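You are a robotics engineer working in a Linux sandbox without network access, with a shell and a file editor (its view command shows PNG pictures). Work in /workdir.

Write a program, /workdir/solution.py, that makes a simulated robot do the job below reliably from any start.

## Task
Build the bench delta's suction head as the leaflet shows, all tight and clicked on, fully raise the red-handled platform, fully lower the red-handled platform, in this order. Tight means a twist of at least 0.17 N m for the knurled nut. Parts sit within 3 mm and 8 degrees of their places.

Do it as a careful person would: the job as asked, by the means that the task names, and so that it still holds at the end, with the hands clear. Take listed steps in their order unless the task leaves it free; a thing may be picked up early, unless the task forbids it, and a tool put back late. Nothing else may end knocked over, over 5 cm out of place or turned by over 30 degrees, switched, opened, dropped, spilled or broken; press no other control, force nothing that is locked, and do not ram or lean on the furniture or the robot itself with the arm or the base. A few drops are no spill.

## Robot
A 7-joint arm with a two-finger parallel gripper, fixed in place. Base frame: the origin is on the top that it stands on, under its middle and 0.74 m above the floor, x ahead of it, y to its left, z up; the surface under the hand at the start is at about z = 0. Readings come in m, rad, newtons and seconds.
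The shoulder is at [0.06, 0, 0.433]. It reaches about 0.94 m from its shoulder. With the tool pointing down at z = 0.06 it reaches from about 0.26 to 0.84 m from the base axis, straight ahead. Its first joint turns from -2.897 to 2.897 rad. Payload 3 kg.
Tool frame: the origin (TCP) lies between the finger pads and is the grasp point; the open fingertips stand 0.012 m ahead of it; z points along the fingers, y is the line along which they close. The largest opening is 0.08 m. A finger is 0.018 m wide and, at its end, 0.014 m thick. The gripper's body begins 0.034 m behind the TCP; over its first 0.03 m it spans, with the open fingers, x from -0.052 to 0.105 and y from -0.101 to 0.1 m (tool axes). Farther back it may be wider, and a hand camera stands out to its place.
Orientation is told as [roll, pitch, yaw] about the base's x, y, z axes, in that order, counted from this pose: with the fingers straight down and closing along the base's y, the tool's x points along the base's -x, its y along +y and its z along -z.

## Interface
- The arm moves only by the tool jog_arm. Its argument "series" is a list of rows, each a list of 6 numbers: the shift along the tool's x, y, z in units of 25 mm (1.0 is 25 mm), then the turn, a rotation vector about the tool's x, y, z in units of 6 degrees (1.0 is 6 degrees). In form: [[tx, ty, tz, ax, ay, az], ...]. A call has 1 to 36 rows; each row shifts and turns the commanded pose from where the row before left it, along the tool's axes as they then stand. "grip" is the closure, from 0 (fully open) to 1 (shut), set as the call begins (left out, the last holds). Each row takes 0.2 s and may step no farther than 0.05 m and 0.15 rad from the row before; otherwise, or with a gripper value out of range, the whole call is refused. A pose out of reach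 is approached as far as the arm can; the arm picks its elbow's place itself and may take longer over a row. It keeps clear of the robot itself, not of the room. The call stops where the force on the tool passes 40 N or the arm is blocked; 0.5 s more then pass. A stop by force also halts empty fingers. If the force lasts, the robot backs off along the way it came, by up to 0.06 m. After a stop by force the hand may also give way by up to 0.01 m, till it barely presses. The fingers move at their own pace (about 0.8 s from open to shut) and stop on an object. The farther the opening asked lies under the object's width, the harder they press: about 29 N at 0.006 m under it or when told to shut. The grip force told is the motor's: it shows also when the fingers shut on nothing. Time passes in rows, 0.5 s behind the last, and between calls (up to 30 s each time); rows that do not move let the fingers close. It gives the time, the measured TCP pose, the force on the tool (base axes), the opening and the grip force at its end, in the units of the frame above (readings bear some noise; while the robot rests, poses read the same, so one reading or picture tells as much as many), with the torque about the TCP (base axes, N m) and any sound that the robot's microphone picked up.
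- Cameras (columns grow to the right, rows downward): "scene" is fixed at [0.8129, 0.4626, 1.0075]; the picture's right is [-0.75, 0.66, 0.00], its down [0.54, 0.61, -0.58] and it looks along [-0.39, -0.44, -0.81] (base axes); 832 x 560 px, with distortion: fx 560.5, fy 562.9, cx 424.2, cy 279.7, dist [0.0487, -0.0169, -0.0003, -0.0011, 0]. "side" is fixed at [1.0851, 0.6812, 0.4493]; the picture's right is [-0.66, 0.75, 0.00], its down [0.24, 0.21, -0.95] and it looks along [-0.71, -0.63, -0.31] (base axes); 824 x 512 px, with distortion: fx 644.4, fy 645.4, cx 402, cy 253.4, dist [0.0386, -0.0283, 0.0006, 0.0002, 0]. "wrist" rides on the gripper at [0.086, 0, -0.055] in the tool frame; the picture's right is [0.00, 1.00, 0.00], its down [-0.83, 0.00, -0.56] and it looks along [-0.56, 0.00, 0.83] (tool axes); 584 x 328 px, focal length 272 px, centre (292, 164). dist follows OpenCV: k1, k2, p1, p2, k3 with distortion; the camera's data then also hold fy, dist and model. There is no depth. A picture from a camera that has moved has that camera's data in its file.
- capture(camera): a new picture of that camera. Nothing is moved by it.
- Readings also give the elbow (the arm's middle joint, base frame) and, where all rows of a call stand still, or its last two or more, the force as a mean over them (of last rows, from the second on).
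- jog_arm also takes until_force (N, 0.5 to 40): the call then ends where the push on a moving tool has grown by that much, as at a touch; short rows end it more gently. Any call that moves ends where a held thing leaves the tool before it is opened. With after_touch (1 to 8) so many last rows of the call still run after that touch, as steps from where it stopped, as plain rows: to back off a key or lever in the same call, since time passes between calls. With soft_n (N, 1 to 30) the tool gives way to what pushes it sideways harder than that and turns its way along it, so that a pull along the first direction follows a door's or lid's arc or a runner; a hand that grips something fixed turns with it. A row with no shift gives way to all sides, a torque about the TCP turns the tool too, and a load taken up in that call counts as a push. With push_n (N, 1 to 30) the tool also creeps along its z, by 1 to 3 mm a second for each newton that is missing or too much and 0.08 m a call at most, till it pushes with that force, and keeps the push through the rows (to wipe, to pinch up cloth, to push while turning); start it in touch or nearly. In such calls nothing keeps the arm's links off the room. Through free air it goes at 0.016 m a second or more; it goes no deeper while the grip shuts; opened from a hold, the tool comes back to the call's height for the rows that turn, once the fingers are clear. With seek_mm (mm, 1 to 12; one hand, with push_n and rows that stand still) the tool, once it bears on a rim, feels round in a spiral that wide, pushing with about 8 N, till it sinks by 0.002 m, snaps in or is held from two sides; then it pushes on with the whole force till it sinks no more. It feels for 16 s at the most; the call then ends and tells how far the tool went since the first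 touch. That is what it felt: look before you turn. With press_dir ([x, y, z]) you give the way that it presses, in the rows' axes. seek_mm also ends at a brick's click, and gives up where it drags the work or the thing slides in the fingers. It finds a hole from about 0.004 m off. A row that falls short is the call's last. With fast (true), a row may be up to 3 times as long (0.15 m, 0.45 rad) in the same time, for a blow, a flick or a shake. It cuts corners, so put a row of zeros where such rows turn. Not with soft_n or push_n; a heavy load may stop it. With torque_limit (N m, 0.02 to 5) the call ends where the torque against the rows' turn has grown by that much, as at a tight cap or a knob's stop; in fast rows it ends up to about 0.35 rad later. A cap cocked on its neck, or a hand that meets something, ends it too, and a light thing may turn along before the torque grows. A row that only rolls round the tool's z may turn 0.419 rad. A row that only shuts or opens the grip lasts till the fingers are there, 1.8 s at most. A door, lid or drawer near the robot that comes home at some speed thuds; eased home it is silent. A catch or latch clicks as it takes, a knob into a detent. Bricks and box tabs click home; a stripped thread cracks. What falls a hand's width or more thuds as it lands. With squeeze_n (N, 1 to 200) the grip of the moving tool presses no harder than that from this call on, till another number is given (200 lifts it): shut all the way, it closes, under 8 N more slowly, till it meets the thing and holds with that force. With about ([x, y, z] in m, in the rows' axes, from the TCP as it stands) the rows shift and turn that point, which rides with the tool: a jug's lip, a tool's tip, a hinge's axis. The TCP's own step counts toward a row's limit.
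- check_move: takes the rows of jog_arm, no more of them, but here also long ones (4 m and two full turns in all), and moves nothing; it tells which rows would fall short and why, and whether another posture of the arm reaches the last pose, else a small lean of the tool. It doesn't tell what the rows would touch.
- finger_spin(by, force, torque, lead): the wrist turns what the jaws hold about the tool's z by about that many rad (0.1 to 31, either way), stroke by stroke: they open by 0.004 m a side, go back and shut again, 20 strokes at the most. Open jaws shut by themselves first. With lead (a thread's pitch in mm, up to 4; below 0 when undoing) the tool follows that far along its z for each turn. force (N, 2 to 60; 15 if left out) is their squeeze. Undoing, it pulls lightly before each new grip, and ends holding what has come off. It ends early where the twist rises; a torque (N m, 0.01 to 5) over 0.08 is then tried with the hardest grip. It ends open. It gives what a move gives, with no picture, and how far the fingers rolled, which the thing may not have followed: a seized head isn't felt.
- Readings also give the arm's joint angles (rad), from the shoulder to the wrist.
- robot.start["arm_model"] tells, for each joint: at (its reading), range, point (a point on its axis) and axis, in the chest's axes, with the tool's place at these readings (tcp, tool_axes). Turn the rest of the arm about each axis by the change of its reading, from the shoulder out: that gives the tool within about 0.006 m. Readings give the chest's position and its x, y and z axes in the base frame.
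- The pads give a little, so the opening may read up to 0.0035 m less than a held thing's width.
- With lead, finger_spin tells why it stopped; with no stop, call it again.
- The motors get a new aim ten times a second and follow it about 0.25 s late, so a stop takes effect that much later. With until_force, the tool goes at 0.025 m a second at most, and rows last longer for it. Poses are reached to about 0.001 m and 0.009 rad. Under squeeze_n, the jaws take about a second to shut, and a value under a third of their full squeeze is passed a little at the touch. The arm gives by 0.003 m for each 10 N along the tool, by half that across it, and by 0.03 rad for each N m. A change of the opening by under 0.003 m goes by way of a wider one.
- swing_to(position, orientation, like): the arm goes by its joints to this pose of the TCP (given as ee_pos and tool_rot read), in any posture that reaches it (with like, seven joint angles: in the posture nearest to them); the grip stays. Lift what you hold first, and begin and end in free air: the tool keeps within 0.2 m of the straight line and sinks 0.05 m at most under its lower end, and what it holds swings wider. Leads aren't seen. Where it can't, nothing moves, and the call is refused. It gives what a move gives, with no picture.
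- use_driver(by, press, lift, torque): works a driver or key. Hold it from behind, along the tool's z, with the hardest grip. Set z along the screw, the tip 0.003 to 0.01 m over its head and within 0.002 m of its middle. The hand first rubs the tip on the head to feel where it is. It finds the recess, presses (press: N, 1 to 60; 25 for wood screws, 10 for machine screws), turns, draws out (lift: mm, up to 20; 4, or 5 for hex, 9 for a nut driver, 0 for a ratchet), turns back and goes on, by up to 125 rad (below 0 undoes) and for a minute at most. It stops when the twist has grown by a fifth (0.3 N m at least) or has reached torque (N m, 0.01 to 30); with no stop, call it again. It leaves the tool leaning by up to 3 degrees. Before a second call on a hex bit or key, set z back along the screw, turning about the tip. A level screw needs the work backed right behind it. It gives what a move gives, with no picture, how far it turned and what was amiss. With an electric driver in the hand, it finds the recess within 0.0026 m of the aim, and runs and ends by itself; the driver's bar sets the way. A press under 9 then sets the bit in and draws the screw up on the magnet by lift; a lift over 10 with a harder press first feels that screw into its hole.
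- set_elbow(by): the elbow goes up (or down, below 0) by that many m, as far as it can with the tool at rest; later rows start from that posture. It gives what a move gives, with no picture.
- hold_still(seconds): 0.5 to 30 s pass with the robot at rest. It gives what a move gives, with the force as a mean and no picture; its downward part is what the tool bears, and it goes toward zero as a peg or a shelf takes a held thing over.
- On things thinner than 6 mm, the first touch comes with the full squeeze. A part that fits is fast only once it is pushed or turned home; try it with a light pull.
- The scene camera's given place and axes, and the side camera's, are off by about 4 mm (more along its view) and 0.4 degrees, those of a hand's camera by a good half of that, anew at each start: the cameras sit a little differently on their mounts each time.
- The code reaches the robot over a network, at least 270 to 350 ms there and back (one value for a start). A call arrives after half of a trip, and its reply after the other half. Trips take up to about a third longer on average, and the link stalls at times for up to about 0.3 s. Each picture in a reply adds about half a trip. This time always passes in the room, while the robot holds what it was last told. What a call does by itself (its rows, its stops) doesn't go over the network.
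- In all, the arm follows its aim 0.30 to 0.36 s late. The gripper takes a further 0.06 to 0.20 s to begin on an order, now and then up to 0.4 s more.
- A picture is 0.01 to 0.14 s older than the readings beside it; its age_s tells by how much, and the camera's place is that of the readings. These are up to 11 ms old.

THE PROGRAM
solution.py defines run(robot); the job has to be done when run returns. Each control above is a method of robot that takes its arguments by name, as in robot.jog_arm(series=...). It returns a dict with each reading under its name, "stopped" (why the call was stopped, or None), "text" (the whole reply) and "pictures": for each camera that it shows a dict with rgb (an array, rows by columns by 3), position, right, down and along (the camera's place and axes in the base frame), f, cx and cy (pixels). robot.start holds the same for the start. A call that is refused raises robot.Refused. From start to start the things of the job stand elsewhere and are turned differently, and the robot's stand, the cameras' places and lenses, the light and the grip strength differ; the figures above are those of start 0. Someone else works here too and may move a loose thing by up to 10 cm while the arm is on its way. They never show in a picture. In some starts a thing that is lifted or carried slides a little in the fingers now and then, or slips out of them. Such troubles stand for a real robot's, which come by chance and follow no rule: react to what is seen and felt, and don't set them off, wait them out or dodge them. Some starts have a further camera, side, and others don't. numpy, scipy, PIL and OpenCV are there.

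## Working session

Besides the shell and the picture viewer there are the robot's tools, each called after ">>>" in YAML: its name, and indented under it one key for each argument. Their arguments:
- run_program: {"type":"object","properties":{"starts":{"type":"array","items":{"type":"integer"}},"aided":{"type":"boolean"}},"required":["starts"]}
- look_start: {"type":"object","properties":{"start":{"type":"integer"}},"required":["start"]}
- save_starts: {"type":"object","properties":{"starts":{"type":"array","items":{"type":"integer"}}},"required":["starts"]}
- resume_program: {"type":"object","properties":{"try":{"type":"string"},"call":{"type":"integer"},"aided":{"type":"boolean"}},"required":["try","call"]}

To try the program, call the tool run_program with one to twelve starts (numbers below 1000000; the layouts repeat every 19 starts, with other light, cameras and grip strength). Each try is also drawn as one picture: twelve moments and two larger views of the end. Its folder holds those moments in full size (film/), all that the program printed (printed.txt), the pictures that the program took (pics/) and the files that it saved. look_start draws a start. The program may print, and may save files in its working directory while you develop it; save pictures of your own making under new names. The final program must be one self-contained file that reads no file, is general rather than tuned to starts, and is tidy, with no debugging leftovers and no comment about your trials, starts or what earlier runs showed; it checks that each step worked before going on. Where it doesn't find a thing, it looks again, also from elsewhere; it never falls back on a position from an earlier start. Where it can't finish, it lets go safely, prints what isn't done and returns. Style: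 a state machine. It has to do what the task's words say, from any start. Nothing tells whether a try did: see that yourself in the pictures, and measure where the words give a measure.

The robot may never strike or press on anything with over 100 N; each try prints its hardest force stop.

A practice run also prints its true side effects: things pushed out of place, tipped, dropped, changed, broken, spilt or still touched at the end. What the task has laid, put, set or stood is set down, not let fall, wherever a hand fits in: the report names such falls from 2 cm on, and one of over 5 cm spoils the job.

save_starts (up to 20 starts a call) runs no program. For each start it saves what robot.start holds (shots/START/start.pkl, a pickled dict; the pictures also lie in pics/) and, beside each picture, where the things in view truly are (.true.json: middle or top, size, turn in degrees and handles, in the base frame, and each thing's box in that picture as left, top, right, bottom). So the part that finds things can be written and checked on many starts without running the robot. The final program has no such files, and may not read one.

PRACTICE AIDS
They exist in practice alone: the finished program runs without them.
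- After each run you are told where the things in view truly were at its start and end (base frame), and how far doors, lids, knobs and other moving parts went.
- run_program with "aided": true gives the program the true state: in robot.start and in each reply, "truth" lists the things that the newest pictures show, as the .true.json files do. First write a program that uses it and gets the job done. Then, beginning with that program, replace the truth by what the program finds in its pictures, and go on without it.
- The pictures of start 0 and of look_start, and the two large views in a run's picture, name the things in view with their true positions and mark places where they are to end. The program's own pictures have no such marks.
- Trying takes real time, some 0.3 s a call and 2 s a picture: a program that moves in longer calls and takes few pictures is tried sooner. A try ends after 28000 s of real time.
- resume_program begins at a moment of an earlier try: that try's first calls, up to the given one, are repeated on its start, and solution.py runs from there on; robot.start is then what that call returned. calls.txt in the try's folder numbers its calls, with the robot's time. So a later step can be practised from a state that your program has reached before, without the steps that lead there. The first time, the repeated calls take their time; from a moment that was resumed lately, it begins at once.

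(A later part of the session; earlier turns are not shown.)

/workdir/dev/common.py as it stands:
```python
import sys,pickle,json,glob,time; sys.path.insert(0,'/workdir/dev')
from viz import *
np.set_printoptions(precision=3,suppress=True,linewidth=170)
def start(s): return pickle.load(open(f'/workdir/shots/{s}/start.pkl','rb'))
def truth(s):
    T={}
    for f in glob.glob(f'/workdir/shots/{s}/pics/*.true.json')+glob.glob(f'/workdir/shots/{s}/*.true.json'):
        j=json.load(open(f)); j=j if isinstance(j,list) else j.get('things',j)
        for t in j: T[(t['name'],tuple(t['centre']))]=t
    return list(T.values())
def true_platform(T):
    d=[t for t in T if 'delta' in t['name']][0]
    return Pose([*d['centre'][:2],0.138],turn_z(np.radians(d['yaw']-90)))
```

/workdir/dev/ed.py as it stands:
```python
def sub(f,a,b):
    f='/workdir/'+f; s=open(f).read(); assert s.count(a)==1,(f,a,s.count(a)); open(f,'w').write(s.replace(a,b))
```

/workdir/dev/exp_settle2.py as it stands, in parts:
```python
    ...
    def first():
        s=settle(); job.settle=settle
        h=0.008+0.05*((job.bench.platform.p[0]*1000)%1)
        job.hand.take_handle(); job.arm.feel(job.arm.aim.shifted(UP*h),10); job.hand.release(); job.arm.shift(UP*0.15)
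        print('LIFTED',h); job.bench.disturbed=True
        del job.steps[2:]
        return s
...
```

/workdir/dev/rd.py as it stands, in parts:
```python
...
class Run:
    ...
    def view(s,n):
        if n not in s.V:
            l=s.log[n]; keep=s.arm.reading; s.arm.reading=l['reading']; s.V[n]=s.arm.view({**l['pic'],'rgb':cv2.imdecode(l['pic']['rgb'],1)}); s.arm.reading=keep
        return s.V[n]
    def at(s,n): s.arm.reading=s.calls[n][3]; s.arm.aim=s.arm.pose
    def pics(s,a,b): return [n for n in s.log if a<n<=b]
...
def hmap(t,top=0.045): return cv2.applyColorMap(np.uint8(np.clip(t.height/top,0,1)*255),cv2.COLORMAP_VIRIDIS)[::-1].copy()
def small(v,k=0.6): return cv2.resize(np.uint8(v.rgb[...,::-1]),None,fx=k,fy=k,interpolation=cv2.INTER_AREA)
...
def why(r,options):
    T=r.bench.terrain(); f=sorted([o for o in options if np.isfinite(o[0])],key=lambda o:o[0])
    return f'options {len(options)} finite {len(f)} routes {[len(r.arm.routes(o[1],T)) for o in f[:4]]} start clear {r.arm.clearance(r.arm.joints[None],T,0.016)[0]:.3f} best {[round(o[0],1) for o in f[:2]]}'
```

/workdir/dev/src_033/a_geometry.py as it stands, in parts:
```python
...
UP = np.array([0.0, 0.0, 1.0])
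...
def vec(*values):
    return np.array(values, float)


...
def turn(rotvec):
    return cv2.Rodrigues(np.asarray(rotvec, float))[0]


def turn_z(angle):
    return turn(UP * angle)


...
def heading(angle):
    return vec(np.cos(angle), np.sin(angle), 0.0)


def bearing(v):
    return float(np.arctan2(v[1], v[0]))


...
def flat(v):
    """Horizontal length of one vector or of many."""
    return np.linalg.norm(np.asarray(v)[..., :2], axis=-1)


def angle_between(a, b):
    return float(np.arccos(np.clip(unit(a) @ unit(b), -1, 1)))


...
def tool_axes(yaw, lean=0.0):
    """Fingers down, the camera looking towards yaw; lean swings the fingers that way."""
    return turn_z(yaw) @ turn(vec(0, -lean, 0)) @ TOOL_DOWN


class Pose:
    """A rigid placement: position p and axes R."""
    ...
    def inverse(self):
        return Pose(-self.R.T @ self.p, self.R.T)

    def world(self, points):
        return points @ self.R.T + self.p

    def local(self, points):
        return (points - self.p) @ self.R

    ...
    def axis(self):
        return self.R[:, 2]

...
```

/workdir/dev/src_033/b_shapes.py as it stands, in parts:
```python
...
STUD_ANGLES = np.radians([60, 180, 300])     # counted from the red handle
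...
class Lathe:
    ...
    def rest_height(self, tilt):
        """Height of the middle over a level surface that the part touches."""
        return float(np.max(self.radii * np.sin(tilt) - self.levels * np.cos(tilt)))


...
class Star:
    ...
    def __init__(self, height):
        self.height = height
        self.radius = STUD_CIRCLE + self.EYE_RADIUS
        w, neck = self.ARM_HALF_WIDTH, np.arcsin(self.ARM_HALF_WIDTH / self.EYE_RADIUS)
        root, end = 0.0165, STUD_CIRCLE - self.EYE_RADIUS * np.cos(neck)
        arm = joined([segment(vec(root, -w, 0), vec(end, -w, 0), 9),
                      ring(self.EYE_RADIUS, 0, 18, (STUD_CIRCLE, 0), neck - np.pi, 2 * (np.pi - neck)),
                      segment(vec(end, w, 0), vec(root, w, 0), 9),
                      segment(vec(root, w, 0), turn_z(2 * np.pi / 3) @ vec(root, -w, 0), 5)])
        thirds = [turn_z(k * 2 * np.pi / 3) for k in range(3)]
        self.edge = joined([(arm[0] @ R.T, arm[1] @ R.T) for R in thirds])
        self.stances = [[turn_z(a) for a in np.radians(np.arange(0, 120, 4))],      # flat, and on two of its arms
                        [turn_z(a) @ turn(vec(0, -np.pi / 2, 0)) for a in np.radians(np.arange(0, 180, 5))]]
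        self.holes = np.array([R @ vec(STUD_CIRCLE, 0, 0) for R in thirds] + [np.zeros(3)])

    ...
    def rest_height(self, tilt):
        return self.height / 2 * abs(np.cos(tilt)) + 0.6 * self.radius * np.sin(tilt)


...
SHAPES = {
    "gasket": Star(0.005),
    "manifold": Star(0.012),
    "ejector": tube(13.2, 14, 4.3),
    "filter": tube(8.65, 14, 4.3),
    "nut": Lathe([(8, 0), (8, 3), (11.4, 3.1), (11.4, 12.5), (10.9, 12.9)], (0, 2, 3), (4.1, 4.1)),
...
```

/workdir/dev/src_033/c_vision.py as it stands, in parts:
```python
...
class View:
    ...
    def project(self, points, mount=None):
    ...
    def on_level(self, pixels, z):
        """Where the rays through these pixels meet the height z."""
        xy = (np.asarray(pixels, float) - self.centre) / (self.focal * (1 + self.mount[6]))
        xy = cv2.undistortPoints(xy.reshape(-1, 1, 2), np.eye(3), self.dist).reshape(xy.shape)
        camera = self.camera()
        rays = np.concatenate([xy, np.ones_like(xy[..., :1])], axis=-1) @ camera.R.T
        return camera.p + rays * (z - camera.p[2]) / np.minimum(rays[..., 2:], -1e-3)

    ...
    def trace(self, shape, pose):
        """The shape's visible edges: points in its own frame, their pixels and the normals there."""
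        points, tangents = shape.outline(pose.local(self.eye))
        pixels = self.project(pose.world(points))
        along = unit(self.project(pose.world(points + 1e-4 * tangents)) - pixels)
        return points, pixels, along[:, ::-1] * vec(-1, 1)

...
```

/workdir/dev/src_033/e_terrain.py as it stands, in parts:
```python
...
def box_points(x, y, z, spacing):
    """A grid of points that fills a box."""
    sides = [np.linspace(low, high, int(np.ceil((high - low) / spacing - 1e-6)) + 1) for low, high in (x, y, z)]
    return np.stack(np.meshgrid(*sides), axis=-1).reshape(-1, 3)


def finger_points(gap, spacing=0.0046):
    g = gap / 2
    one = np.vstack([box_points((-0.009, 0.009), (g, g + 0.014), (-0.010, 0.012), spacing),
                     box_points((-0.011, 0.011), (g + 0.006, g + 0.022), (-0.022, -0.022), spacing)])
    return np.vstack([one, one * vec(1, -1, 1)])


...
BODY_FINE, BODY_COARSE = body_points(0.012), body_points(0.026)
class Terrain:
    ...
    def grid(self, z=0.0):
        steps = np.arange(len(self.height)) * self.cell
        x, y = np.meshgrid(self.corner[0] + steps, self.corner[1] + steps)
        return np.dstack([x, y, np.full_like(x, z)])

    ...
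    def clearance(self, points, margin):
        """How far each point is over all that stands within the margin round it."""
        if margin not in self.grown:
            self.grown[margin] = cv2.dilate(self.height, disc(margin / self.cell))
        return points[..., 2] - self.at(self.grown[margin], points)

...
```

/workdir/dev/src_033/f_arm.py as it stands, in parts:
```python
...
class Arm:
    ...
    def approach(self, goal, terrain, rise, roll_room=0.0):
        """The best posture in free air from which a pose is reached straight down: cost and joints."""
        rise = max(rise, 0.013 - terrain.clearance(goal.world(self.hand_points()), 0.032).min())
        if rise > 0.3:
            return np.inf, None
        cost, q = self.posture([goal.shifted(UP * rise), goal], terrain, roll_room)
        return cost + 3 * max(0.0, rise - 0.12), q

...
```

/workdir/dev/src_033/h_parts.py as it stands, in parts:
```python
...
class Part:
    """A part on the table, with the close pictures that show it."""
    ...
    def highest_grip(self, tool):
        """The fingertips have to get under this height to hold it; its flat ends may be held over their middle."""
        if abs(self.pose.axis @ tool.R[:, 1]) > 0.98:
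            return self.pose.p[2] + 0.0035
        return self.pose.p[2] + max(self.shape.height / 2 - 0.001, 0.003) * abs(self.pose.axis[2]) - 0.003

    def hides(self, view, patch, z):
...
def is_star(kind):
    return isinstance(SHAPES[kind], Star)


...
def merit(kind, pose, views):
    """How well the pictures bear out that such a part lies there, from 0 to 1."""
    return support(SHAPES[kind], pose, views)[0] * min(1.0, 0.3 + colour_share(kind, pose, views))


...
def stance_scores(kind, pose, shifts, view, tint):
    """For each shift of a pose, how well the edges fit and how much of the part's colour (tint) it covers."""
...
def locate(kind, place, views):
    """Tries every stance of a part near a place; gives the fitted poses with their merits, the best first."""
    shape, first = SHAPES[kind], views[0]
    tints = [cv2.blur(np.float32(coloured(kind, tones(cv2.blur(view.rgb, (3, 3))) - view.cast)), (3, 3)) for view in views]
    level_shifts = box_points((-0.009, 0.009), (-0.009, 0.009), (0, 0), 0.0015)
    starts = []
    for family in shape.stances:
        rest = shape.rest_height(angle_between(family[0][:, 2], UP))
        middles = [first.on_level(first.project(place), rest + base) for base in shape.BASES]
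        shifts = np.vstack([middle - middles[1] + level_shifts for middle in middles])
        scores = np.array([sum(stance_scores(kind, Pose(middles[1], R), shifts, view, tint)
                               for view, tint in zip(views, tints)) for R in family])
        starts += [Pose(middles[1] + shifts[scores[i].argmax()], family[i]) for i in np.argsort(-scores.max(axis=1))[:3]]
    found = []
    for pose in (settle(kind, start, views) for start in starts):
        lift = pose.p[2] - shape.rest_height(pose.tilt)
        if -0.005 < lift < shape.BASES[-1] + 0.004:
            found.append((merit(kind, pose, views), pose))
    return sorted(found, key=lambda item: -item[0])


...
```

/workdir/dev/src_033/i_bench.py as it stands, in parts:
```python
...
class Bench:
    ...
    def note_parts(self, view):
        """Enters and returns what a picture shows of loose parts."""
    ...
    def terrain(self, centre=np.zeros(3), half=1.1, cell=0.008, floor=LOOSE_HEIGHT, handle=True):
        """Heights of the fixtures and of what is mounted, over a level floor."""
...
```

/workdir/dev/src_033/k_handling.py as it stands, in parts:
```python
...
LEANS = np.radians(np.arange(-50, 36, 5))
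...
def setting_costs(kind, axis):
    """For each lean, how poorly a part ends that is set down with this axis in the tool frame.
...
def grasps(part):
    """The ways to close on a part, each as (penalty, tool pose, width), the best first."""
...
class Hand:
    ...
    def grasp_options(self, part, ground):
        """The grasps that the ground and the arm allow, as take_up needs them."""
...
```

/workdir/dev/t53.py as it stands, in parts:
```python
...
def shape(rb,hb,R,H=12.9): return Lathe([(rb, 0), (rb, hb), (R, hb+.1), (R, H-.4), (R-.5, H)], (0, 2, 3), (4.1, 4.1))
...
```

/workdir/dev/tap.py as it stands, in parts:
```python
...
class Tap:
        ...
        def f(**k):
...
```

```bash
cd /workdir; cat src/z_job.py src/i_bench.py
```

```text
from k_handling import *  #dev

# ----------------------------------------------------------------------- job

CENTRE = 3
STEPS = ([("gasket", CENTRE), ("manifold", CENTRE), ("ejector", CENTRE)] + [("filter", stud) for stud in range(3)]
         + [("nut", stud) for stud in (CENTRE, 0, 1, 2)] + [("muffler", CENTRE)] + [("cup", stud) for stud in range(3)])
SEARCHES = ((0.22, 0.3), (2.0, 0.36), (2.0, 0.28))      # radius and camera height
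PATIENCE = 16                                           # setbacks allowed within one step
TIME_LIMIT = 5000


class State(enum.Enum):
    SURVEY = "survey"
    MEASURE = "measure"
    SETTLE = "settle"
    FETCH = "fetch"
    SEARCH = "search"
    PICK = "pick"
    SET_DOWN = "set_down"
    MOUNT = "mount"
    CHECK = "check"
    TIGHTEN = "tighten"
    RAISE = "raise_platform"
    LOWER = "lower_platform"
    GIVE_UP = "give_up"
    PARK = "park"
    DONE = None


class Job:
    """The state machine. Each state is a method that returns the next state."""

    def __init__(self, robot):
        self.robot = robot
        self.arm = Arm(robot)
        self.bench = Bench(self.arm.kin.shoulder)
        self.scout = Scout(self.arm, self.bench)
        self.hand = Hand(self.arm, self.bench, self.scout)
        self.steps = list(STEPS)
        self.strokes = ["raise the platform", "lower the platform"]
        self.part = None            # the part to be picked up next
        self.site = None            # where a part was last seen or lost
        self.awkward = []           # places at which picking a part up has failed
        self.over = None            # how far the last part stands over its seat
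        self.low = None             # the TCP's height with the handle down
        self.pending = State.FETCH  # the state to go on in once the platform is measured
        self.setbacks = self.searches = self.misfits = 0

    def run(self):
        state = State.SURVEY
        while state is not State.DONE:
            note(">>", state.name, self.steps[:1], "t", self.arm.reading["time_s"], "call", getattr(self.robot, "n", ""))  #dev
            try:
                state = getattr(self, state.value)()
            except (Trouble, self.robot.Refused) as trouble:
                print(f"{state.name}: {trouble}")
                state = self.recover(state, trouble)
            spent = self.setbacks > PATIENCE or self.arm.reading["time_s"] > TIME_LIMIT and self.steps
            if spent and state not in (State.PARK, State.DONE):
                state = State.GIVE_UP

    def recover(self, state, trouble):
        """The state in which to go on after a trouble. Where the delta may have moved, it is measured first."""
        self.setbacks += 1
        if state in (State.SURVEY, State.GIVE_UP, State.PARK):
            return {State.GIVE_UP: State.PARK, State.PARK: State.DONE}.get(state, state)
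        measuring = state in (State.MEASURE, State.SETTLE)
        if not measuring or isinstance(trouble, Slipped):
            self.pending = self.remedy(state, trouble)
        return State.MEASURE if measuring or isinstance(trouble, (PlatformLost, Bumped)) else self.pending

    def remedy(self, state, trouble):
        """The state that makes up for a trouble."""
        if isinstance(trouble, Slipped) or isinstance(trouble, Gone) and state in (State.CHECK, State.TIGHTEN):
            self.site, self.searches = self.arm.pose.p, 0
            at_stud = flat(self.site - self.bench.stud_top(self.steps[0][1])) < 0.04
            return State.CHECK if at_stud and state is State.MOUNT else State.SEARCH
        if state is State.TIGHTEN:
            return State.CHECK
        if state is State.PICK:
            self.awkward.append(self.part.pose.p)
            return State.FETCH
        if state is State.MOUNT:
            self.misfits += 1
            return State.SET_DOWN if isinstance(trouble, NoWay) or self.misfits % 3 == 0 else State.MOUNT
        return state

    def step_done(self):
        self.bench.enter(*self.steps.pop(0))
        self.setbacks = self.searches = self.misfits = 0
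        return State.FETCH if self.steps else State.RAISE

    def survey(self):
        """Finds the table, the delta and the leaflet."""
        bench, pictures = self.bench, self.robot.start["pictures"]
        views = [View(pictures[camera]) for camera in ("scene", "side") if camera in pictures]
        views.append(self.arm.view(pictures["wrist"]) if self.setbacks == 0 else self.arm.look())
        for view in views:
            bench.note_table(view)
        bench.platform = find_platform(views + bench.overviews)
        bench.leaflet = find_leaflet(views, bench.plan, bench.on_table)
        near, radius = (self.arm.pose.p, 2.0) if bench.platform is None else (bench.platform.p, 0.58)
        close = list(self.scout.sweep(near, radius, 0.4 + 0.03 * self.setbacks, 120))
        bench.platform = find_platform(close) or bench.platform
        bench.leaflet = find_leaflet(views + close, bench.plan, bench.on_table)
        if bench.platform is None or bench.leaflet is None and self.setbacks < 2:
            raise Trouble("the delta or the leaflet was not found")
        bench.surveyed = True
        return State.MEASURE

    def measure(self):
        """Measures the platform closely; after a setback it is first looked for anew, from a safe height."""
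        bench = self.bench
        if self.setbacks:
            bench.disturbed = bench.level is not None
            views = list(self.scout.sweep(bench.platform.p, 0.2, 0.4, 20))
            found = find_platform(views, bench.disturbed)
            if found is not None:
                bench.platform, bench.disturbed = found, False
        self.scout.calibrate()
        bench.disturbed = False
        if not bench.sighted:
            for view in bench.overviews:
                bench.note_parts(view)
        return State.SETTLE

    def settle(self):
        """Puts the platform back on its lower stop if it has been knocked upward."""
        bench, hand = self.bench, self.hand
        if bench.lift > 0.002:
            if hand.holding:
                self.pending = self.set_down()
            hand.take_handle()
            hand.move_platform(-1)
            hand.release()
        bench.platform = bench.platform.shifted(-UP * bench.lift)
        return self.pending

    def fetch(self):
        """Looks closely at the likeliest sighting of the part that is needed."""
        kind = self.steps[0][0]
        doubts = [(doubt + 0.6 * sum(flat(place - there) < 0.015 for there in self.awkward), place)
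                  for doubt, other, place in self.bench.sighted if other == kind]
        doubt, place = min(doubts, key=lambda item: item[0], default=(np.inf, None))
        if doubt > 1.7 + self.searches:
            return State.SEARCH
        if doubt < 0.6:
            self.site = place
        try:
            self.part = self.scout.examine(kind, place)
        except NoWay:
            self.part = None
        if self.part is None:
            self.bench.rule_out(kind, place)
            return State.FETCH
        return State.PICK

    def search(self):
        """Looks over the table again: first where a part was last, then everywhere."""
        if self.searches >= len(SEARCHES):
            return State.GIVE_UP
        bench = self.bench
        radius, height = SEARCHES[self.searches]
        self.searches += 1
        bench.ruled_out = bench.ruled_out * (radius < 1)
        for view in self.scout.sweep(bench.platform.p if self.site is None else self.site, radius, height, 30):
            bench.note_parts(view)
        return State.FETCH

    def pick(self):
        self.hand.pick(self.part)
        return State.MOUNT if self.part.upright else State.SET_DOWN

    def set_down(self):
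        """Puts the part down to take it anew."""
        self.setbacks += 1
        self.bench.sighted.insert(0, (0.0, self.hand.kind, self.hand.set_down()))
        return State.FETCH

    def mount(self):
        self.hand.mount(self.steps[0][1])
        return State.CHECK

    def check(self):
        """Makes sure that the part is on its seat, or a nut on its thread."""
        kind, stud = self.steps[0]
        allowed = ON_SEAT + (THREAD_START - SEATS["nut"]) * (kind == "nut") + 0.0015 * (kind in CLICKING)
        self.over = self.hand.over_seat(kind, stud, allowed)
        if self.over > allowed:
            raise Trouble(f"the {kind} hangs too high on its stud")
        return State.TIGHTEN if kind == "nut" else self.step_done()

    def tighten(self):
        self.hand.tighten(self.steps[0][1], self.over)
        return self.step_done()

    def raise_platform(self):
        if self.low is None:
            self.hand.take_handle()
            self.low = self.arm.pose.p[2]
        rise = self.hand.move_platform(1) - self.low
        note("rise", rise)  #dev
        if rise < STROKE - 0.003:
            raise Trouble("the platform stopped short of the top")
        self.strokes.pop(0)
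        return State.LOWER

    def lower_platform(self):
        left = self.hand.move_platform(-1) - self.low
        note("left", left)  #dev
        if left > 0.002:
            raise Trouble("the platform stopped short of the bottom")
        self.arm.shift(-UP * 0.001)
        self.strokes.pop(0)
        return State.PARK

    def give_up(self):
        self.setbacks = 0
        if self.hand.holding:
            self.hand.set_down()
        return State.PARK

    def park(self):
        """Lets go, takes the hand clear and tells how far the job has got."""
        todo = [f"mount a {kind}" for kind, _ in self.steps] + self.strokes
        print("Not done: " + ", ".join(todo) if todo else "The job is done.")
        if self.hand.holding:
            self.arm.feel(self.arm.aim.shifted(-UP * self.arm.pose.p[2]), 3, 0.02)
        self.hand.release()
        self.arm.feel(self.arm.aim.shifted(UP * max(0.02, 0.32 - self.arm.pose.p[2])), 10, 0.01)
        return State.DONE


def run(robot):
    Job(robot).run()
from h_parts import *  #dev

# --------------------------------------------------------------------- bench

STAND = box_points((-0.205, 0.148), (-0.14, 0.217), (0.107, 0.107), 0.025)
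COLUMN = ring(0.075, 0.5, 16, (0.06, 0.0))[0]
WALL_GAP = 0.265
HANDLE_BLOCK = box_corners((0.06, 0.116), (-0.009, 0.009), (0.018,))
DELTA_ELBOW = box_corners((0.1, 0.13), (-0.026, 0.026), (-0.095, -0.078))
SEATS = {"gasket": 0.0, "manifold": 0.005, "ejector": 0.017, "filter": 0.017,
         "nut": 0.031, "muffler": 0.049, "cup": 0.049}      # heights of the parts' feet over the platform


def seat_of(kind, stud):
    """The pose of a mounted part in the platform's frame."""
    return Pose(Platform.studs[stud] + UP * (SEATS[kind] + SHAPES[kind].height / 2), turn_z(STUD_ANGLES[0]))


class Bench:
    """What is known of the table and of the things on it."""

    def __init__(self, shoulder):
        self.shoulder = shoulder
        self.plan = Terrain(np.zeros(3), 1.1, 0.01)
        self.blue = np.zeros(self.plan.height.shape, bool)
        self.platform = None
        self.outline = Platform()
        self.leaflet = None
        self.surveyed = False
        self.level = None       # the height of the table, as the arm's readings have it
        self.disturbed = False  # the delta may have been shifted or its platform raised
        self.overviews = []     # pictures of the table from above, the newest first
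        self.mounted = []       # shape and pose of each part on the platform, in its frame
        self.sighted = []       # doubt, kind and place of what may be a loose part
        self.ruled_out = []     # kind and place of what turned out to be none

    def note_table(self, view):
        tone, shown = view.tones_at(self.plan.grid())
        self.blue |= cv2.morphologyEx(np.uint8(is_table(tone) & shown), cv2.MORPH_OPEN, disc(1)) > 0

    @property
    def on_table(self):
        """The cells of the plan within the table's outline."""
        cells = max(blobs(self.blue), key=len, default=np.zeros((1, 2), int))
        return self.plan.footprint(self.plan.grid()[cells[:, 1], cells[:, 0]])

    def from_wall(self, points):
        """How far points are at least from the wall, which runs behind both the leaflet and the robot."""
        if self.leaflet is None:
            return np.ones(points.shape[:-1])
        ways = [(points - anchor) @ self.leaflet.R for anchor in (self.leaflet.p, self.shoulder)]
        return np.max([WALL_GAP + way[..., 0] - 0.17 * np.abs(way[..., 1]) for way in ways], axis=0)

    def fixtures(self):
        """The outlines of what may hide the table from a camera."""
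        bodies = [np.vstack([STAND, STAND * vec(1, 1, 0)]), np.vstack([COLUMN * vec(1, 1, 0.5), COLUMN * vec(1, 1, 0.2)])]
        if self.platform is not None:
            top = np.vstack([ring(0.072, STUD_LENGTH, 12)[0], HANDLE_BLOCK])
            bodies.append(self.platform.world(np.vstack([ring(0.124, -0.138, 6)[0], ring(0.124, -0.118, 6)[0], top])))
            bodies += [self.platform.world(DELTA_ELBOW @ turn_z(angle).T) for angle in STUD_ANGLES]
        if self.leaflet is not None:
            board = Leaflet().face(np.linspace(-1.04, 1.04, 11), np.linspace(-0.02, 1.04, 8)[:, None])
            bodies.append(self.leaflet.world(np.vstack([board + vec(0.006, 0, 0), board - vec(0.01, 0, 0),
                                                        board[:11] - vec(Leaflet.BASE, 0, 0)])))
        return bodies

    def open_ground(self, view, grid):
        """Which points of a grid on the table the picture shows, and not too flatly."""
        shown = view.pick(view.clear_of(self.fixtures()), view.project(grid)) > 0
        return shown & (flat(grid - view.eye) < 1.1 * view.eye[2])

    def note_parts(self, view):
        """Enters and returns what a picture shows of loose parts."""
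        patch = Terrain(view.eye, 1.1 * view.eye[2], 0.002)
        on_table = grown(self.on_table, disc(1))
        fresh = [(doubt + flat(place - view.eye) + misshapen(kind, place, view), kind, place)
                 for doubt, kind, place in sightings(view, patch, self.open_ground(view, patch.grid(0.012)))
                 if self.plan.at(on_table, place)
                 and not any(kind == other and flat(place - there) < 0.012 for other, there in self.ruled_out)]
        kept = []
        for doubt, kind, place in sorted(fresh + self.sighted, key=lambda item: item[0]):
            if not any(kind == other and flat(place - there) < 0.9 * SHAPES[kind].radius + 0.005 for _, other, there in kept):
                kept.append((doubt, kind, place))
        self.sighted = kept
        return fresh

    def forget(self, place, radius):
        self.sighted = [item for item in self.sighted if flat(item[2] - place) > radius]

    def rule_out(self, kind, place):
        self.ruled_out.append((kind, place))
        self.sighted = [item for item in self.sighted if item[1] != kind or flat(item[2] - place) > 0.012]

    def stud_top(self, stud):
        return self.platform.world(Platform.studs[stud] + UP * STUD_LENGTH)

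    def enter(self, kind, stud):
        """Notes that a part now sits on a stud."""
        self.mounted.append((SHAPES[kind], seat_of(kind, stud)))
        self.outline.covered[... if is_star(kind) else stud] = SEATS[kind] + SHAPES[kind].height

    def terrain(self, centre=np.zeros(3), half=1.1, cell=0.008, floor=LOOSE_HEIGHT, handle=True):
        """Heights of the fixtures and of what is mounted, over a level floor."""
        terrain = Terrain(centre, half, cell)
        terrain.height += floor if self.surveyed else Leaflet.LENGTH
        for points in (STAND, COLUMN, ring(0.015, 1.5, 16, POST[:2])[0]):
            terrain.add(points)
        if self.leaflet is not None:
            terrain.height[self.from_wall(terrain.grid()) < 0] = 1.5
            for along in np.linspace(0.1, 1.0, 10):
                edge = Leaflet().face(vec(-1.06, 1.06), along) + vec(0.025, 0, 0.025 * along ** 4)
                back = edge * vec(0, 1, 1) - vec(Leaflet.BASE + 0.01, 0, 0)
                terrain.add(self.leaflet.world(np.vstack([edge, back])))
        if self.platform is not None:
            pieces = [ring(0.124, -0.118, 6)[0], ring(0.098, -0.063, 18)[0], ring(0.071, 0, 6, start=np.pi / 6)[0]]
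            pieces += [box_corners((0, out), (-0.026, 0.026), (top,)) @ turn_z(a).T
                       for a in STUD_ANGLES for out, top in ((0.13, -0.078), (0.105, -0.048), (0.085, -0.018))]
            pieces += [ring(STUD_RADIUS, STUD_LENGTH, 8, stud[:2])[0] for stud in Platform.studs]
            pieces += [HANDLE_BLOCK] * handle
            pieces += [pose.world(shape.hull()) for shape, pose in self.mounted]
            for points in pieces:
                terrain.add(self.platform.world(points))
        if self.disturbed:
            terrain.add(ring(0.11, PLATFORM_HEIGHT + STROKE + 0.078, 16, self.platform.p[:2])[0])
        return terrain

    @property
    def lift(self):
        """How far the platform stands over its lower stop."""
        return self.platform.p[2] - PLATFORM_HEIGHT - self.level

    def ground(self, centre, views, part=None):
        """A fine map of the heights round a place, from close views, without the part that is to be taken."""
        terrain = self.terrain(centre, 0.2, 0.002, floor=0.0)
        grid = terrain.grid(0.009)
        height = np.full(grid.shape[:2], LOOSE_HEIGHT, np.float32)
        known = np.zeros(height.shape, bool)
        for view in reversed(views + self.overviews):
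            own = np.zeros_like(known) if part is None else part.hides(view, terrain, 0.009)
            shown = self.open_ground(view, grid) & ~(own & known)
            height[shown] = relief(view.tones_at(grid)[0], own, terrain.cell)[shown]
            known |= shown & ~own & (view in views)
        terrain.height = np.maximum(terrain.height, height) + np.float32(self.level)
        if part is not None and not is_star(part.kind):
            for place in part.pegs_beside():
                terrain.add(ring(0.003, PEG_HEIGHT, 8, place[:2])[0])
        own = 0.0 if part is None else part.shape.radius + 0.008
        for doubt, kind, place in self.sighted:
            if kind == "nut" and doubt < 1.0 and flat(place - centre) > own:
                terrain.add(ring(0.011, 0.024, 8, place[:2])[0])
        return terrain

    def free_spots(self, near, radius):
        """Places on the bare table for a part of this radius, with room all round, the best first."""
        grid, fixtures = self.plan.grid(), self.terrain(floor=0.0)
        bare = self.blue & (fixtures.at(fixtures.height, grid) < 0.01)
        for doubt, kind, place in self.sighted:
            bare &= (doubt > 1.0) | (flat(grid - place) > SHAPES[kind].radius + 0.008)
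        room = cv2.distanceTransform(np.uint8(bare), cv2.DIST_L2, 3) * self.plan.cell - radius
        spare = cv2.distanceTransform(np.uint8(bare | ~self.on_table), cv2.DIST_L2, 3) * self.plan.cell
        toward_post = unit((grid - self.shoulder)[..., :2]) @ unit((POST - self.shoulder)[:2])
        cost = (4 * np.maximum(0, toward_post - 0.6) + 10 * np.maximum(0, 0.15 - spare)
                + 10 * np.maximum(0, 0.06 - room) + 10 * np.maximum(0, 0.3 - self.from_wall(grid))
                + 6 * np.maximum(0, np.abs(flat(grid - self.shoulder) - 0.47) - 0.1)
                + flat(grid - near) + 1e3 * (room < 0.02))
        while cost.min() < 1e3:
            spot = grid.reshape(-1, 3)[cost.argmin()]
            cost += 1e3 * (flat(grid - spot) < 0.07)
            yield spot
```

```bash
cd /workdir/dev; cat > t90.py <<'E'
from rd import *
r=Run('033_start162')
ns=r.pics(61,64)+r.pics(93,95)+r.pics(128,131)+r.pics(48,61)[:3]
print(ns)
ims=[small(r.view(n),1.0) for n in ns[:6]]
while len(ims)<6: ims.append(ims[0]*0)
cv2.imwrite('/workdir/v/t90.png',np.vstack([np.hstack(ims[:2]),np.hstack(ims[2:4]),np.hstack(ims[4:6])]))
E
python t90.py
```

```text
[64, 95, 131, 51, 54, 57]
```

View /workdir/v/t90.png

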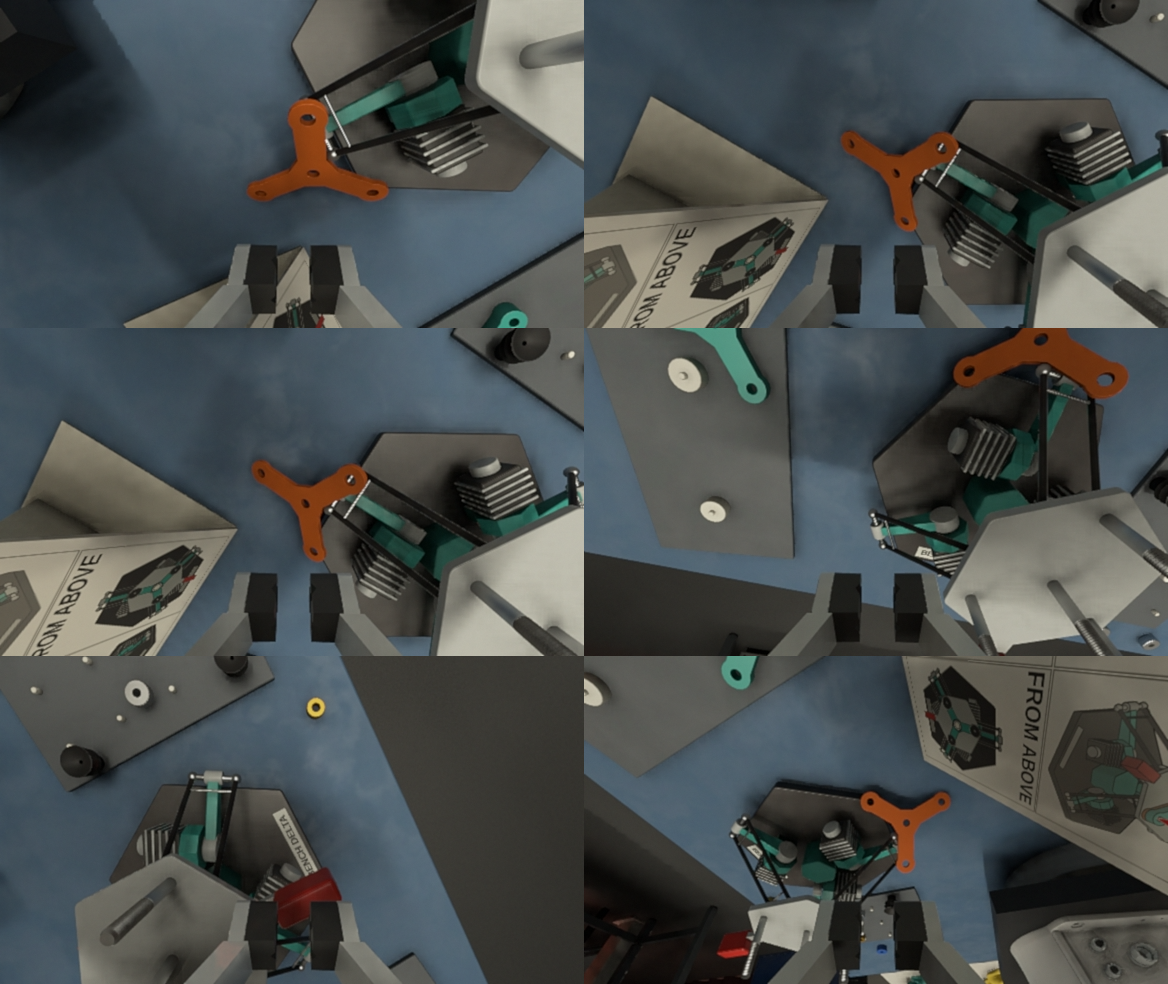

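```bash
cd /workdir; cat > /tmp/e1.py <<'E'
import sys; sys.path.insert(0,'/workdir/dev')
from ed import sub
sub('src/b_shapes.py','''        self.stances = [[turn_z(a) for a in np.radians(np.arange(0, 120, 4))],      # flat, and on two of its arms
                        [turn_z(a) @ turn(vec(0, -np.pi / 2, 0)) for a in np.radians(np.arange(0, 180, 5))]]
''','''        self.stances = [[turn_z(a) for a in np.radians(np.arange(0, 120, 4))],      # flat, on edge and leaning
                        [turn_z(a) @ turn(vec(0, -np.pi / 2, 0)) for a in np.radians(np.arange(0, 180, 5))]]
        self.stances += [[turn_z(a) @ turn(vec(0, side * tilt, 0)) for a in np.radians(np.arange(0, 360, 6))
                          for tilt in np.radians([20, 35, 50, 65])] for side in (-1, 1)]
''')
sub('src/h_parts.py','''    starts = []
    for family in shape.stances:
        rest = shape.rest_height(angle_between(family[0][:, 2], UP))
        middles = [first.on_level(first.project(place), rest + base) for base in shape.BASES]
        shifts = np.vstack([middle - middles[1] + level_shifts for middle in middles])
        scores = np.array([sum(stance_scores(kind, Pose(middles[1], R), shifts, view, tint)
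                               for view, tint in zip(views, tints)) for R in family])
        starts += [Pose(middles[1] + shifts[scores[i].argmax()], family[i]) for i in np.argsort(-scores.max(axis=1))[:3]]
    found = []
    for pose in (settle(kind, start, views) for start in starts):
        lift = pose.p[2] - shape.rest_height(pose.tilt)
        if -0.005 < lift < shape.BASES[-1] + 0.004:
            found.append((merit(kind, pose, views), pose))
    return sorted(found, key=lambda item: -item[0])
''','''
    def best_place(R):
        rest = shape.rest_height(angle_between(R[:, 2], UP))
        middles = [first.on_level(first.project(place), rest + base) for base in shape.BASES]
        shifts = np.vstack([middle - middles[1] + level_shifts for middle in middles])
        scores = sum(stance_scores(kind, Pose(middles[1], R), shifts, view, tint) for view, tint in zip(views, tints))
        return scores.max(), Pose(middles[1] + shifts[scores.argmax()], R)

    found = []
    for family in shape.stances:
        for _, start in sorted(map(best_place, family), key=lambda item: -item[0])[:3]:
            pose = settle(kind, start, views)
            if -0.005 < pose.p[2] - shape.rest_height(pose.tilt) < shape.BASES[-1] + 0.004:
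                found.append((merit(kind, pose, views), pose))
        if is_star(kind) and any(rating > 0.7 for rating, _ in found):
            break
    return sorted(found, key=lambda item: -item[0])
''')
E
python /tmp/e1.py; cd dev; cat > t91.py <<'E'
from rd import *
import time
r=Run('033_start162')
for ns in ([64],[95],[131],[95,64],[131,95,64]):
    V=[r.view(n) for n in ns]
    r.bench.sighted=[]; r.bench.ruled_out=[]
    s=[(round(d,2),p) for d,k,p in r.bench.note_parts(V[0]) if k=='gasket']
    print(ns,'sighted',s)
    place=s[0][1] if s else vec(0.218,-0.262,0.012)
    t=time.time(); f=locate('gasket',place,V)
    print('  ',round(time.time()-t,1),[(round(m,2),p.p,round(np.degrees(p.tilt))) for m,p in f[:3]])
E
python t91.py
```

```text
[64] sighted []
   1.6 [(0.53, array([ 0.2267, -0.2598,  0.0385]), 38), (0.38, array([ 0.2297, -0.2597,  0.043 ]), 38), (0.32, array([ 0.2262, -0.2585,  0.0487]), 47)]
[95] sighted [(1.91, array([ 0.2124, -0.2658,  0.012 ]))]
   1.6 [(0.36, array([ 0.2229, -0.2607,  0.0426]), 38), (0.32, array([ 0.2191, -0.2556,  0.0307]), 39), (0.28, array([ 0.2192, -0.2653,  0.0433]), 39)]
[131] sighted [(1.95, array([ 0.2112, -0.266 ,  0.012 ]))]
   1.5 [(0.35, array([ 0.218 , -0.2598,  0.0525]), 89), (0.31, array([ 0.2176, -0.2553,  0.0403]), 44), (0.3, array([ 0.2226, -0.2676,  0.0152]), 14)]
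[95, 64] sighted [(1.91, array([ 0.2124, -0.2658,  0.012 ]))]
   2.9 [(0.53, array([ 0.2261, -0.2631,  0.0305]), 37), (0.26, array([ 0.2218, -0.266 ,  0.0351]), 35), (0.24, array([ 0.2188, -0.2551,  0.0304]), 36)]
[131, 95, 64] sighted [(1.95, array([ 0.2112, -0.266 ,  0.012 ]))]
   4.5 [(0.28, array([ 0.2186, -0.2559,  0.0318]), 40), (0.26, array([ 0.2211, -0.2658,  0.037 ]), 36), (0.23, array([ 0.2213, -0.2661,  0.0257]), 22)]
```

```bash
cd /workdir; cat > /tmp/e2.py <<'E'
import sys; sys.path.insert(0,'/workdir/dev')
from ed import sub
sub('src/h_parts.py','''    level_shifts = box_points((-0.009, 0.009), (-0.009, 0.009), (0, 0), 0.0015)
''','''    reach = 0.018 if is_star(kind) else 0.009
    level_shifts = box_points((-reach, reach), (-reach, reach), (0, 0), 0.002 if is_star(kind) else 0.0015)
''')
E
python /tmp/e2.py; cd dev; cat >> t91.py <<'E'
p=f[0][1]
for i in range(3):
    p=settle('gasket',p,V); print(merit('gasket',p,V),p.p,np.degrees(p.tilt),p.world(SHAPES['gasket'].holes))
ims=[]
for v in V:
    im=small(v,1.0); _,px,_=v.trace(SHAPES['gasket'],p)
    im=cv2.resize(im,None,fx=2,fy=2)
    for q in px: cv2.circle(im,tuple(np.int32((q+0.25)*2)),1,(0,255,0),-1)
    c=np.int32(px.mean(axis=0)*2); ims.append(im[c[1]-170:c[1]+170,c[0]-170:c[0]+170])
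cv2.imwrite('/workdir/v/t91.png',np.hstack(ims))
E
python t91.py
```

```text
[64] sighted []
   2.4 [(0.53, array([ 0.2267, -0.2597,  0.0387]), 38), (0.43, array([ 0.2266, -0.26  ,  0.0446]), 44), (0.38, array([ 0.23  , -0.2597,  0.0426]), 38)]
[95] sighted [(1.91, array([ 0.2124, -0.2658,  0.012 ]))]
   1.3 [(0.75, array([ 0.2266, -0.262 ,  0.0317]), 39), (0.75, array([ 0.2275, -0.2626,  0.028 ]), 38), (0.75, array([ 0.2275, -0.2626,  0.0279]), 38)]
[131] sighted [(1.95, array([ 0.2112, -0.266 ,  0.012 ]))]
   1.3 [(0.79, array([ 0.2274, -0.2626,  0.0284]), 38), (0.79, array([ 0.227 , -0.2623,  0.0303]), 39), (0.77, array([ 0.2269, -0.262 ,  0.0308]), 38)]
[95, 64] sighted [(1.91, array([ 0.2124, -0.2658,  0.012 ]))]
   2.6 [(0.78, array([ 0.2269, -0.2623,  0.0299]), 39), (0.6, array([ 0.228 , -0.2627,  0.0293]), 38), (0.52, array([ 0.2281, -0.2617,  0.028 ]), 34)]
[131, 95, 64] sighted [(1.95, array([ 0.2112, -0.266 ,  0.012 ]))]
   4.0 [(0.78, array([ 0.2269, -0.2622,  0.0302]), 39), (0.78, array([ 0.2269, -0.2623,  0.0302]), 39), (0.65, array([ 0.2274, -0.2617,  0.0296]), 36)]
0.7835293873284032 [ 0.2269 -0.2623  0.0302] 38.84484641289343 [[ 0.2406 -0.2236  0.0621]
 [ 0.1797 -0.2626  0.0085]
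 [ 0.2605 -0.3007  0.02  ]
 [ 0.2269 -0.2623  0.0302]]
0.7846749731797229 [ 0.2269 -0.2623  0.0302] 38.84330977249113 [[ 0.2406 -0.2236  0.0621]
 [ 0.1797 -0.2626  0.0085]
 [ 0.2605 -0.3007  0.02  ]
 [ 0.2269 -0.2623  0.0302]]
0.7849227729528829 [ 0.2269 -0.2623  0.0302] 38.84121751713562 [[ 0.2406 -0.2236  0.0621]
 [ 0.1797 -0.2626  0.0085]
 [ 0.2605 -0.3007  0.02  ]
 [ 0.2269 -0.2623  0.0302]]
```

View /workdir/v/t91.png

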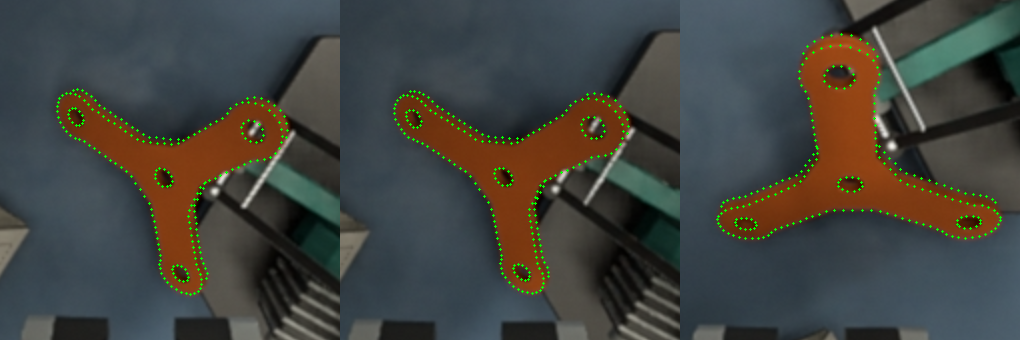

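```bash
cd /workdir; cat > /tmp/e3.py <<'E'
import sys; sys.path.insert(0,'/workdir/dev')
from ed import sub
sub('src/h_parts.py','''        return self.pose.p[2] + max(self.shape.height / 2 - 0.001, 0.003) * abs(self.pose.axis[2]) - 0.003
''','''        middle = self.pose.world(self.pose.local(tool.p) * vec(1, 1, 0) * is_star(self.kind))
        return middle[2] + max(self.shape.height / 2 - 0.001, 0.003) * abs(self.pose.axis[2]) - 0.003
''')
E
python /tmp/e3.py; cd dev; cat > t92.py <<'E'
from rd import *
import time
r=Run('033_start162'); r.at(131)
V=[r.view(n) for n in (131,64)]
f=locate('gasket',vec(0.2112,-0.266,0.012),V); part=Part('gasket',f[0][1],V); print(f[0][0],part.pose.p)
b=r.bench; place=part.pose.p
ground=b.ground(place,part.views,part)
for doubted in (0.0,0.05,1.0):
    tr=b.terrain(place,0.2,0.002,floor=b.level); tr.height=np.where(flat(ground.grid()-place)<doubted,tr.height,ground.height)
    t=time.time(); o=r.hand.grasp_options(part,tr); print(doubted,why(r,o),round(time.time()-t,1))
    for c,q,(tool,w,op) in sorted(o,key=lambda x:x[0])[:3]:
        g=tool.inverse()@part.pose
        print('   ',round(c,2),tool.p,tool.axis,tool.R[:,1],'local',part.pose.local(tool.p),round(op-w,3),'set',setting_costs('gasket',g.axis).min().round(2))
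cv2.imwrite('/workdir/v/t92.png',cv2.resize(hmap(ground,0.1),None,fx=2,fy=2,interpolation=0))
E
python t92.py
```

```text
0.8035207308732625 [ 0.227  -0.2622  0.0301]
0.0 options 0 finite 0 routes [] start clear 0.012 best [] 0.1
0.05 options 0 finite 0 routes [] start clear 0.012 best [] 0.1
1.0 options 0 finite 0 routes [] start clear 0.012 best [] 0.1
```

```bash
cd /workdir/dev; cat >> t92.py <<'E'
print('axis',part.pose.axis,'leaflet',b.leaflet.p,b.leaflet.R[:,0], 'platform', b.platform.p)
rows=[]
for pen,tool,w in grasps(part):
    fi=min(tr.clearance(tool.world(finger_points(g)),0.0).min() for g in (w,w+0.005)); bo=tr.clearance(tool.world(BODY_FINE),0.002).min()
    rows.append((min(fi,bo),fi,bo,pen,part.pose.local(tool.p),tool.axis))
for x in sorted(rows,key=lambda x:-x[0])[:6]: print(np.round(x[1:4],4),x[4],x[5])
print('level closing')
rows=[]
for arm,side,lean,out in itertools.product(STUD_ANGLES-STUD_ANGLES[0],(0,np.pi),LEANS,(0.027,0.035,0.052)):
    way=part.pose.R@heading(arm); R=tool_axes(bearing(way)+side,lean)
    tool=Pose(part.pose.p+out*way-0.004*R[:,2],R); w=0.02
    fi=min(tr.clearance(tool.world(finger_points(g)),0.002).min() for g in (w,w+0.012)); bo=tr.clearance(tool.world(BODY_FINE),0.006).min()
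    if min(fi,bo)>-0.002: rows.append((r.arm.approach(tool,b.terrain(),0.05)[0],fi,bo,np.degrees([arm,side,lean]),out))
for x in sorted(rows,key=lambda x:x[0])[:8]: print(np.round(x[:3],4),x[3],x[4])
E
python t92.py
```

```text
0.8035207308732625 [ 0.227  -0.2622  0.0301]
0.0 options 0 finite 0 routes [] start clear 0.012 best [] 0.1
0.05 options 0 finite 0 routes [] start clear 0.012 best [] 0.1
1.0 options 0 finite 0 routes [] start clear 0.012 best [] 0.1
axis [-0.3527 -0.5146  0.7816] leaflet [ 0.1758 -0.537   0.    ] [ 0.9992 -0.0398  0.    ] platform [ 0.3598 -0.2352  0.1375]
[ 0.0046 -0.0341  1.8963] [-0.0067  0.022   0.0062] [ 0.0202  0.4813 -0.8763]
[-0.0376 -0.0308  3.5944] [ 0.0427 -0.0016  0.0073] [ 0.1726  0.0727 -0.9823]
[-0.0376 -0.0308  3.5944] [ 0.0427 -0.0016  0.0073] [ 0.1726  0.0727 -0.9823]
[-0.0378 -0.0345  3.9435] [ 0.0422 -0.0015  0.0068] [ 0.1366 -0.0063 -0.9906]
[-0.0378 -0.0345  3.9435] [ 0.0422 -0.0015  0.0068] [ 0.1366 -0.0063 -0.9906]
[-0.0379 -0.0298  3.2453] [ 0.043  -0.0017  0.0077] [ 0.2074  0.1512 -0.9665]
level closing
```

```bash
cd /workdir/dev; cat >> t92.py <<'E'
for arm in STUD_ANGLES-STUD_ANGLES[0]:
    way=part.pose.R@heading(arm); print('way',way)
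    for side,lean,out in itertools.product((0,np.pi),LEANS[::3],(0.035,0.052)):
        if way[0]>-0.5 and way[2]<0.4: continue
        R=tool_axes(bearing(way)+side,lean)
        tool=Pose(part.pose.p+out*way-0.004*R[:,2],R); w=0.02
        fi=min(tr.clearance(tool.world(finger_points(g)),0.002).min() for g in (w,w+0.012)); c=tr.clearance(tool.world(BODY_FINE),0.006)
        print('  ',round(np.degrees(side)),round(np.degrees(lean)),out,round(fi,4),round(c.min(),4),tool.world(BODY_FINE)[c.argmin()],BODY_FINE[c.argmin()])
E
python t92.py | tail -52
```

```text
level closing
way [0.2656 0.7458 0.6109]
   0 -50 0.035 -0.0597 -0.1196 [ 0.3076 -0.2306  0.0759] [ 0.     -0.0654 -0.034 ]
   0 -50 0.052 -0.0612 -0.0923 [ 0.3074 -0.2313  0.1031] [ 0.022  -0.0654 -0.034 ]
   0 -35 0.035 -0.053 -0.1192 [ 0.3082 -0.229   0.0763] [-0.011  -0.0654 -0.034 ]
   0 -35 0.052 -0.0585 -0.0962 [ 0.3178 -0.2373  0.0993] [ 0.011  -0.0772 -0.034 ]
   0 -20 0.035 -0.0486 -0.1158 [ 0.3091 -0.2264  0.0797] [-0.022  -0.0654 -0.034 ]
   0 -20 0.052 -0.0599 -0.0979 [ 0.3179 -0.2371  0.0976] [ 0.     -0.0772 -0.034 ]
   0 -5 0.035 -0.0468 -0.1081 [ 0.3175 -0.2383  0.0874] [-0.022  -0.0772 -0.034 ]
   0 -5 0.052 -0.0576 -0.0967 [ 0.3071 -0.2319  0.0988] [-0.011  -0.0654 -0.034 ]
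   0 10 0.035 -0.0474 -0.0524 [ 0.3219 -0.2967  0.0851] [ 0.022 -0.101 -0.034]
   0 10 0.052 -0.0639 -0.0943 [ 0.3038 -0.2414  0.1012] [-0.011  -0.0654 -0.034 ]
   0 25 0.035 -0.0491 -0.0562 [ 0.3227 -0.2945  0.0813] [ 0.011 -0.101 -0.034]
   0 25 0.052 -0.0611 -0.0899 [ 0.3037 -0.2417  0.1056] [-0.022  -0.0654 -0.034 ]
   180 -50 0.035 -0.05 -0.0616 [ 0.3217 -0.2975  0.0759] [ 0.     0.101 -0.034]
   180 -50 0.052 -0.0593 -0.068 [ 0.3214 -0.2981  0.0694] [-0.022  0.101 -0.034]
   180 -35 0.035 -0.0497 -0.0612 [ 0.3211 -0.2991  0.0763] [-0.011  0.101 -0.034]
   180 -35 0.052 -0.059 -0.0571 [ 0.3226 -0.2949  0.0804] [-0.022  0.101 -0.034]
   180 -20 0.035 -0.0486 -0.0541 [ 0.3124 -0.288   0.0834] [-0.011   0.0891 -0.034 ]
   180 -20 0.052 -0.0621 -0.0904 [ 0.3049 -0.2382  0.1051] [ 0.022   0.0654 -0.034 ]
   180 -5 0.035 -0.0468 -0.1042 [ 0.3041 -0.2405  0.0912] [ 0.022   0.0654 -0.034 ]
   180 -5 0.052 -0.0648 -0.0948 [ 0.3049 -0.2382  0.1007] [ 0.011   0.0654 -0.034 ]
   180 10 0.035 -0.0474 -0.1104 [ 0.3073 -0.2314  0.0851] [ 0.022   0.0654 -0.034 ]
   180 10 0.052 -0.0584 -0.0981 [ 0.3082 -0.229   0.0974] [ 0.011   0.0654 -0.034 ]
   180 25 0.035 -0.0491 -0.1142 [ 0.3066 -0.2335  0.0813] [ 0.011   0.0654 -0.034 ]
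   180 25 0.052 -0.0567 -0.0992 [ 0.3077 -0.2303  0.0963] [ 0.      0.0654 -0.034 ]
way [-0.9099 -0.0065 -0.4149]
   0 -50 0.035 0.0041 -0.1631 [ 0.0953 -0.3193  0.0579] [-0.032   0.0561 -0.1   ]
   0 -50 0.052 -0.003 -0.202 [ 0.0798 -0.3194  0.0509] [-0.032   0.0561 -0.1   ]
   0 -35 0.035 0.0044 -0.112 [ 0.0679 -0.3117  0.1753] [-0.0129  0.0483 -0.2   ]
   0 -35 0.052 -0.0027 -0.1457 [ 0.0942 -0.3193  0.0754] [-0.032   0.0561 -0.1   ]
   0 -20 0.035 0.0055 -0.0386 [ 0.1618 -0.3162  0.0438] [-0.022   0.0535 -0.034 ]
   0 -20 0.052 -0.0016 -0.0718 [ 0.1464 -0.3163  0.0367] [-0.022   0.0535 -0.034 ]
   0 -5 0.035 0.0073 -0.0586 [ 0.2878 -0.2438  0.0789] [ 0.098 -0.018 -0.051]
   0 -5 0.052 0.0003 -0.0641 [ 0.1548 -0.3162  0.0445] [-0.022   0.0535 -0.034 ]
   0 10 0.035 0.0066 -0.0848 [ 0.3011 -0.2437  0.0527] [ 0.098 -0.018 -0.051]
   0 10 0.052 -0.0004 -0.0738 [ 0.2856 -0.2438  0.0457] [ 0.098 -0.018 -0.051]
   0 25 0.035 0.005 -0.1715 [ 0.3071 -0.2437  0.024 ] [ 0.098 -0.018 -0.051]
   0 25 0.052 -0.002 -0.1205 [ 0.2916 -0.2438  0.0169] [ 0.098 -0.018 -0.051]
   180 -50 0.035 0.0041 -0.1157 [ 0.2864 -0.2438  0.0218] [-0.054  0.018 -0.07 ]
   180 -50 0.052 -0.003 -0.1086 [ 0.2878 -0.2438  0.0289] [-0.054  0.018 -0.092]
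   180 -35 0.035 0.0044 -0.0923 [ 0.2691 -0.2559  0.0272] [-0.054  0.006 -0.048]
   180 -35 0.052 -0.0027 -0.0693 [ 0.2537 -0.2561  0.0201] [-0.054  0.006 -0.048]
   180 -20 0.035 0.0055 -0.0528 [ 0.2711 -0.2559  0.0666] [-0.054  0.006 -0.07 ]
   180 -20 0.052 -0.0016 -0.0506 [ 0.2482 -0.2561  0.0389] [-0.054  0.006 -0.048]
   180 -5 0.035 0.0073 -0.0268 [ 0.2534 -0.2561  0.0627] [-0.054  0.006 -0.048]
   180 -5 0.052 0.0003 -0.0341 [ 0.1618 -0.3637  0.0483] [ 0.022 -0.101 -0.034]
   180 10 0.035 0.0066 -0.0332 [ 0.1676 -0.3637  0.0492] [ 0.022 -0.101 -0.034]
   180 10 0.052 -0.0004 -0.0664 [ 0.1521 -0.3638  0.0421] [ 0.022 -0.101 -0.034]
   180 25 0.035 0.005 -0.0689 [ 0.141  -0.319   0.0663] [ 0.028  -0.0561 -0.065 ]
   180 25 0.052 -0.002 -0.1033 [ 0.1259 -0.364   0.0592] [ 0.028 -0.101 -0.065]
way [ 0.6442 -0.7393 -0.196 ]
```

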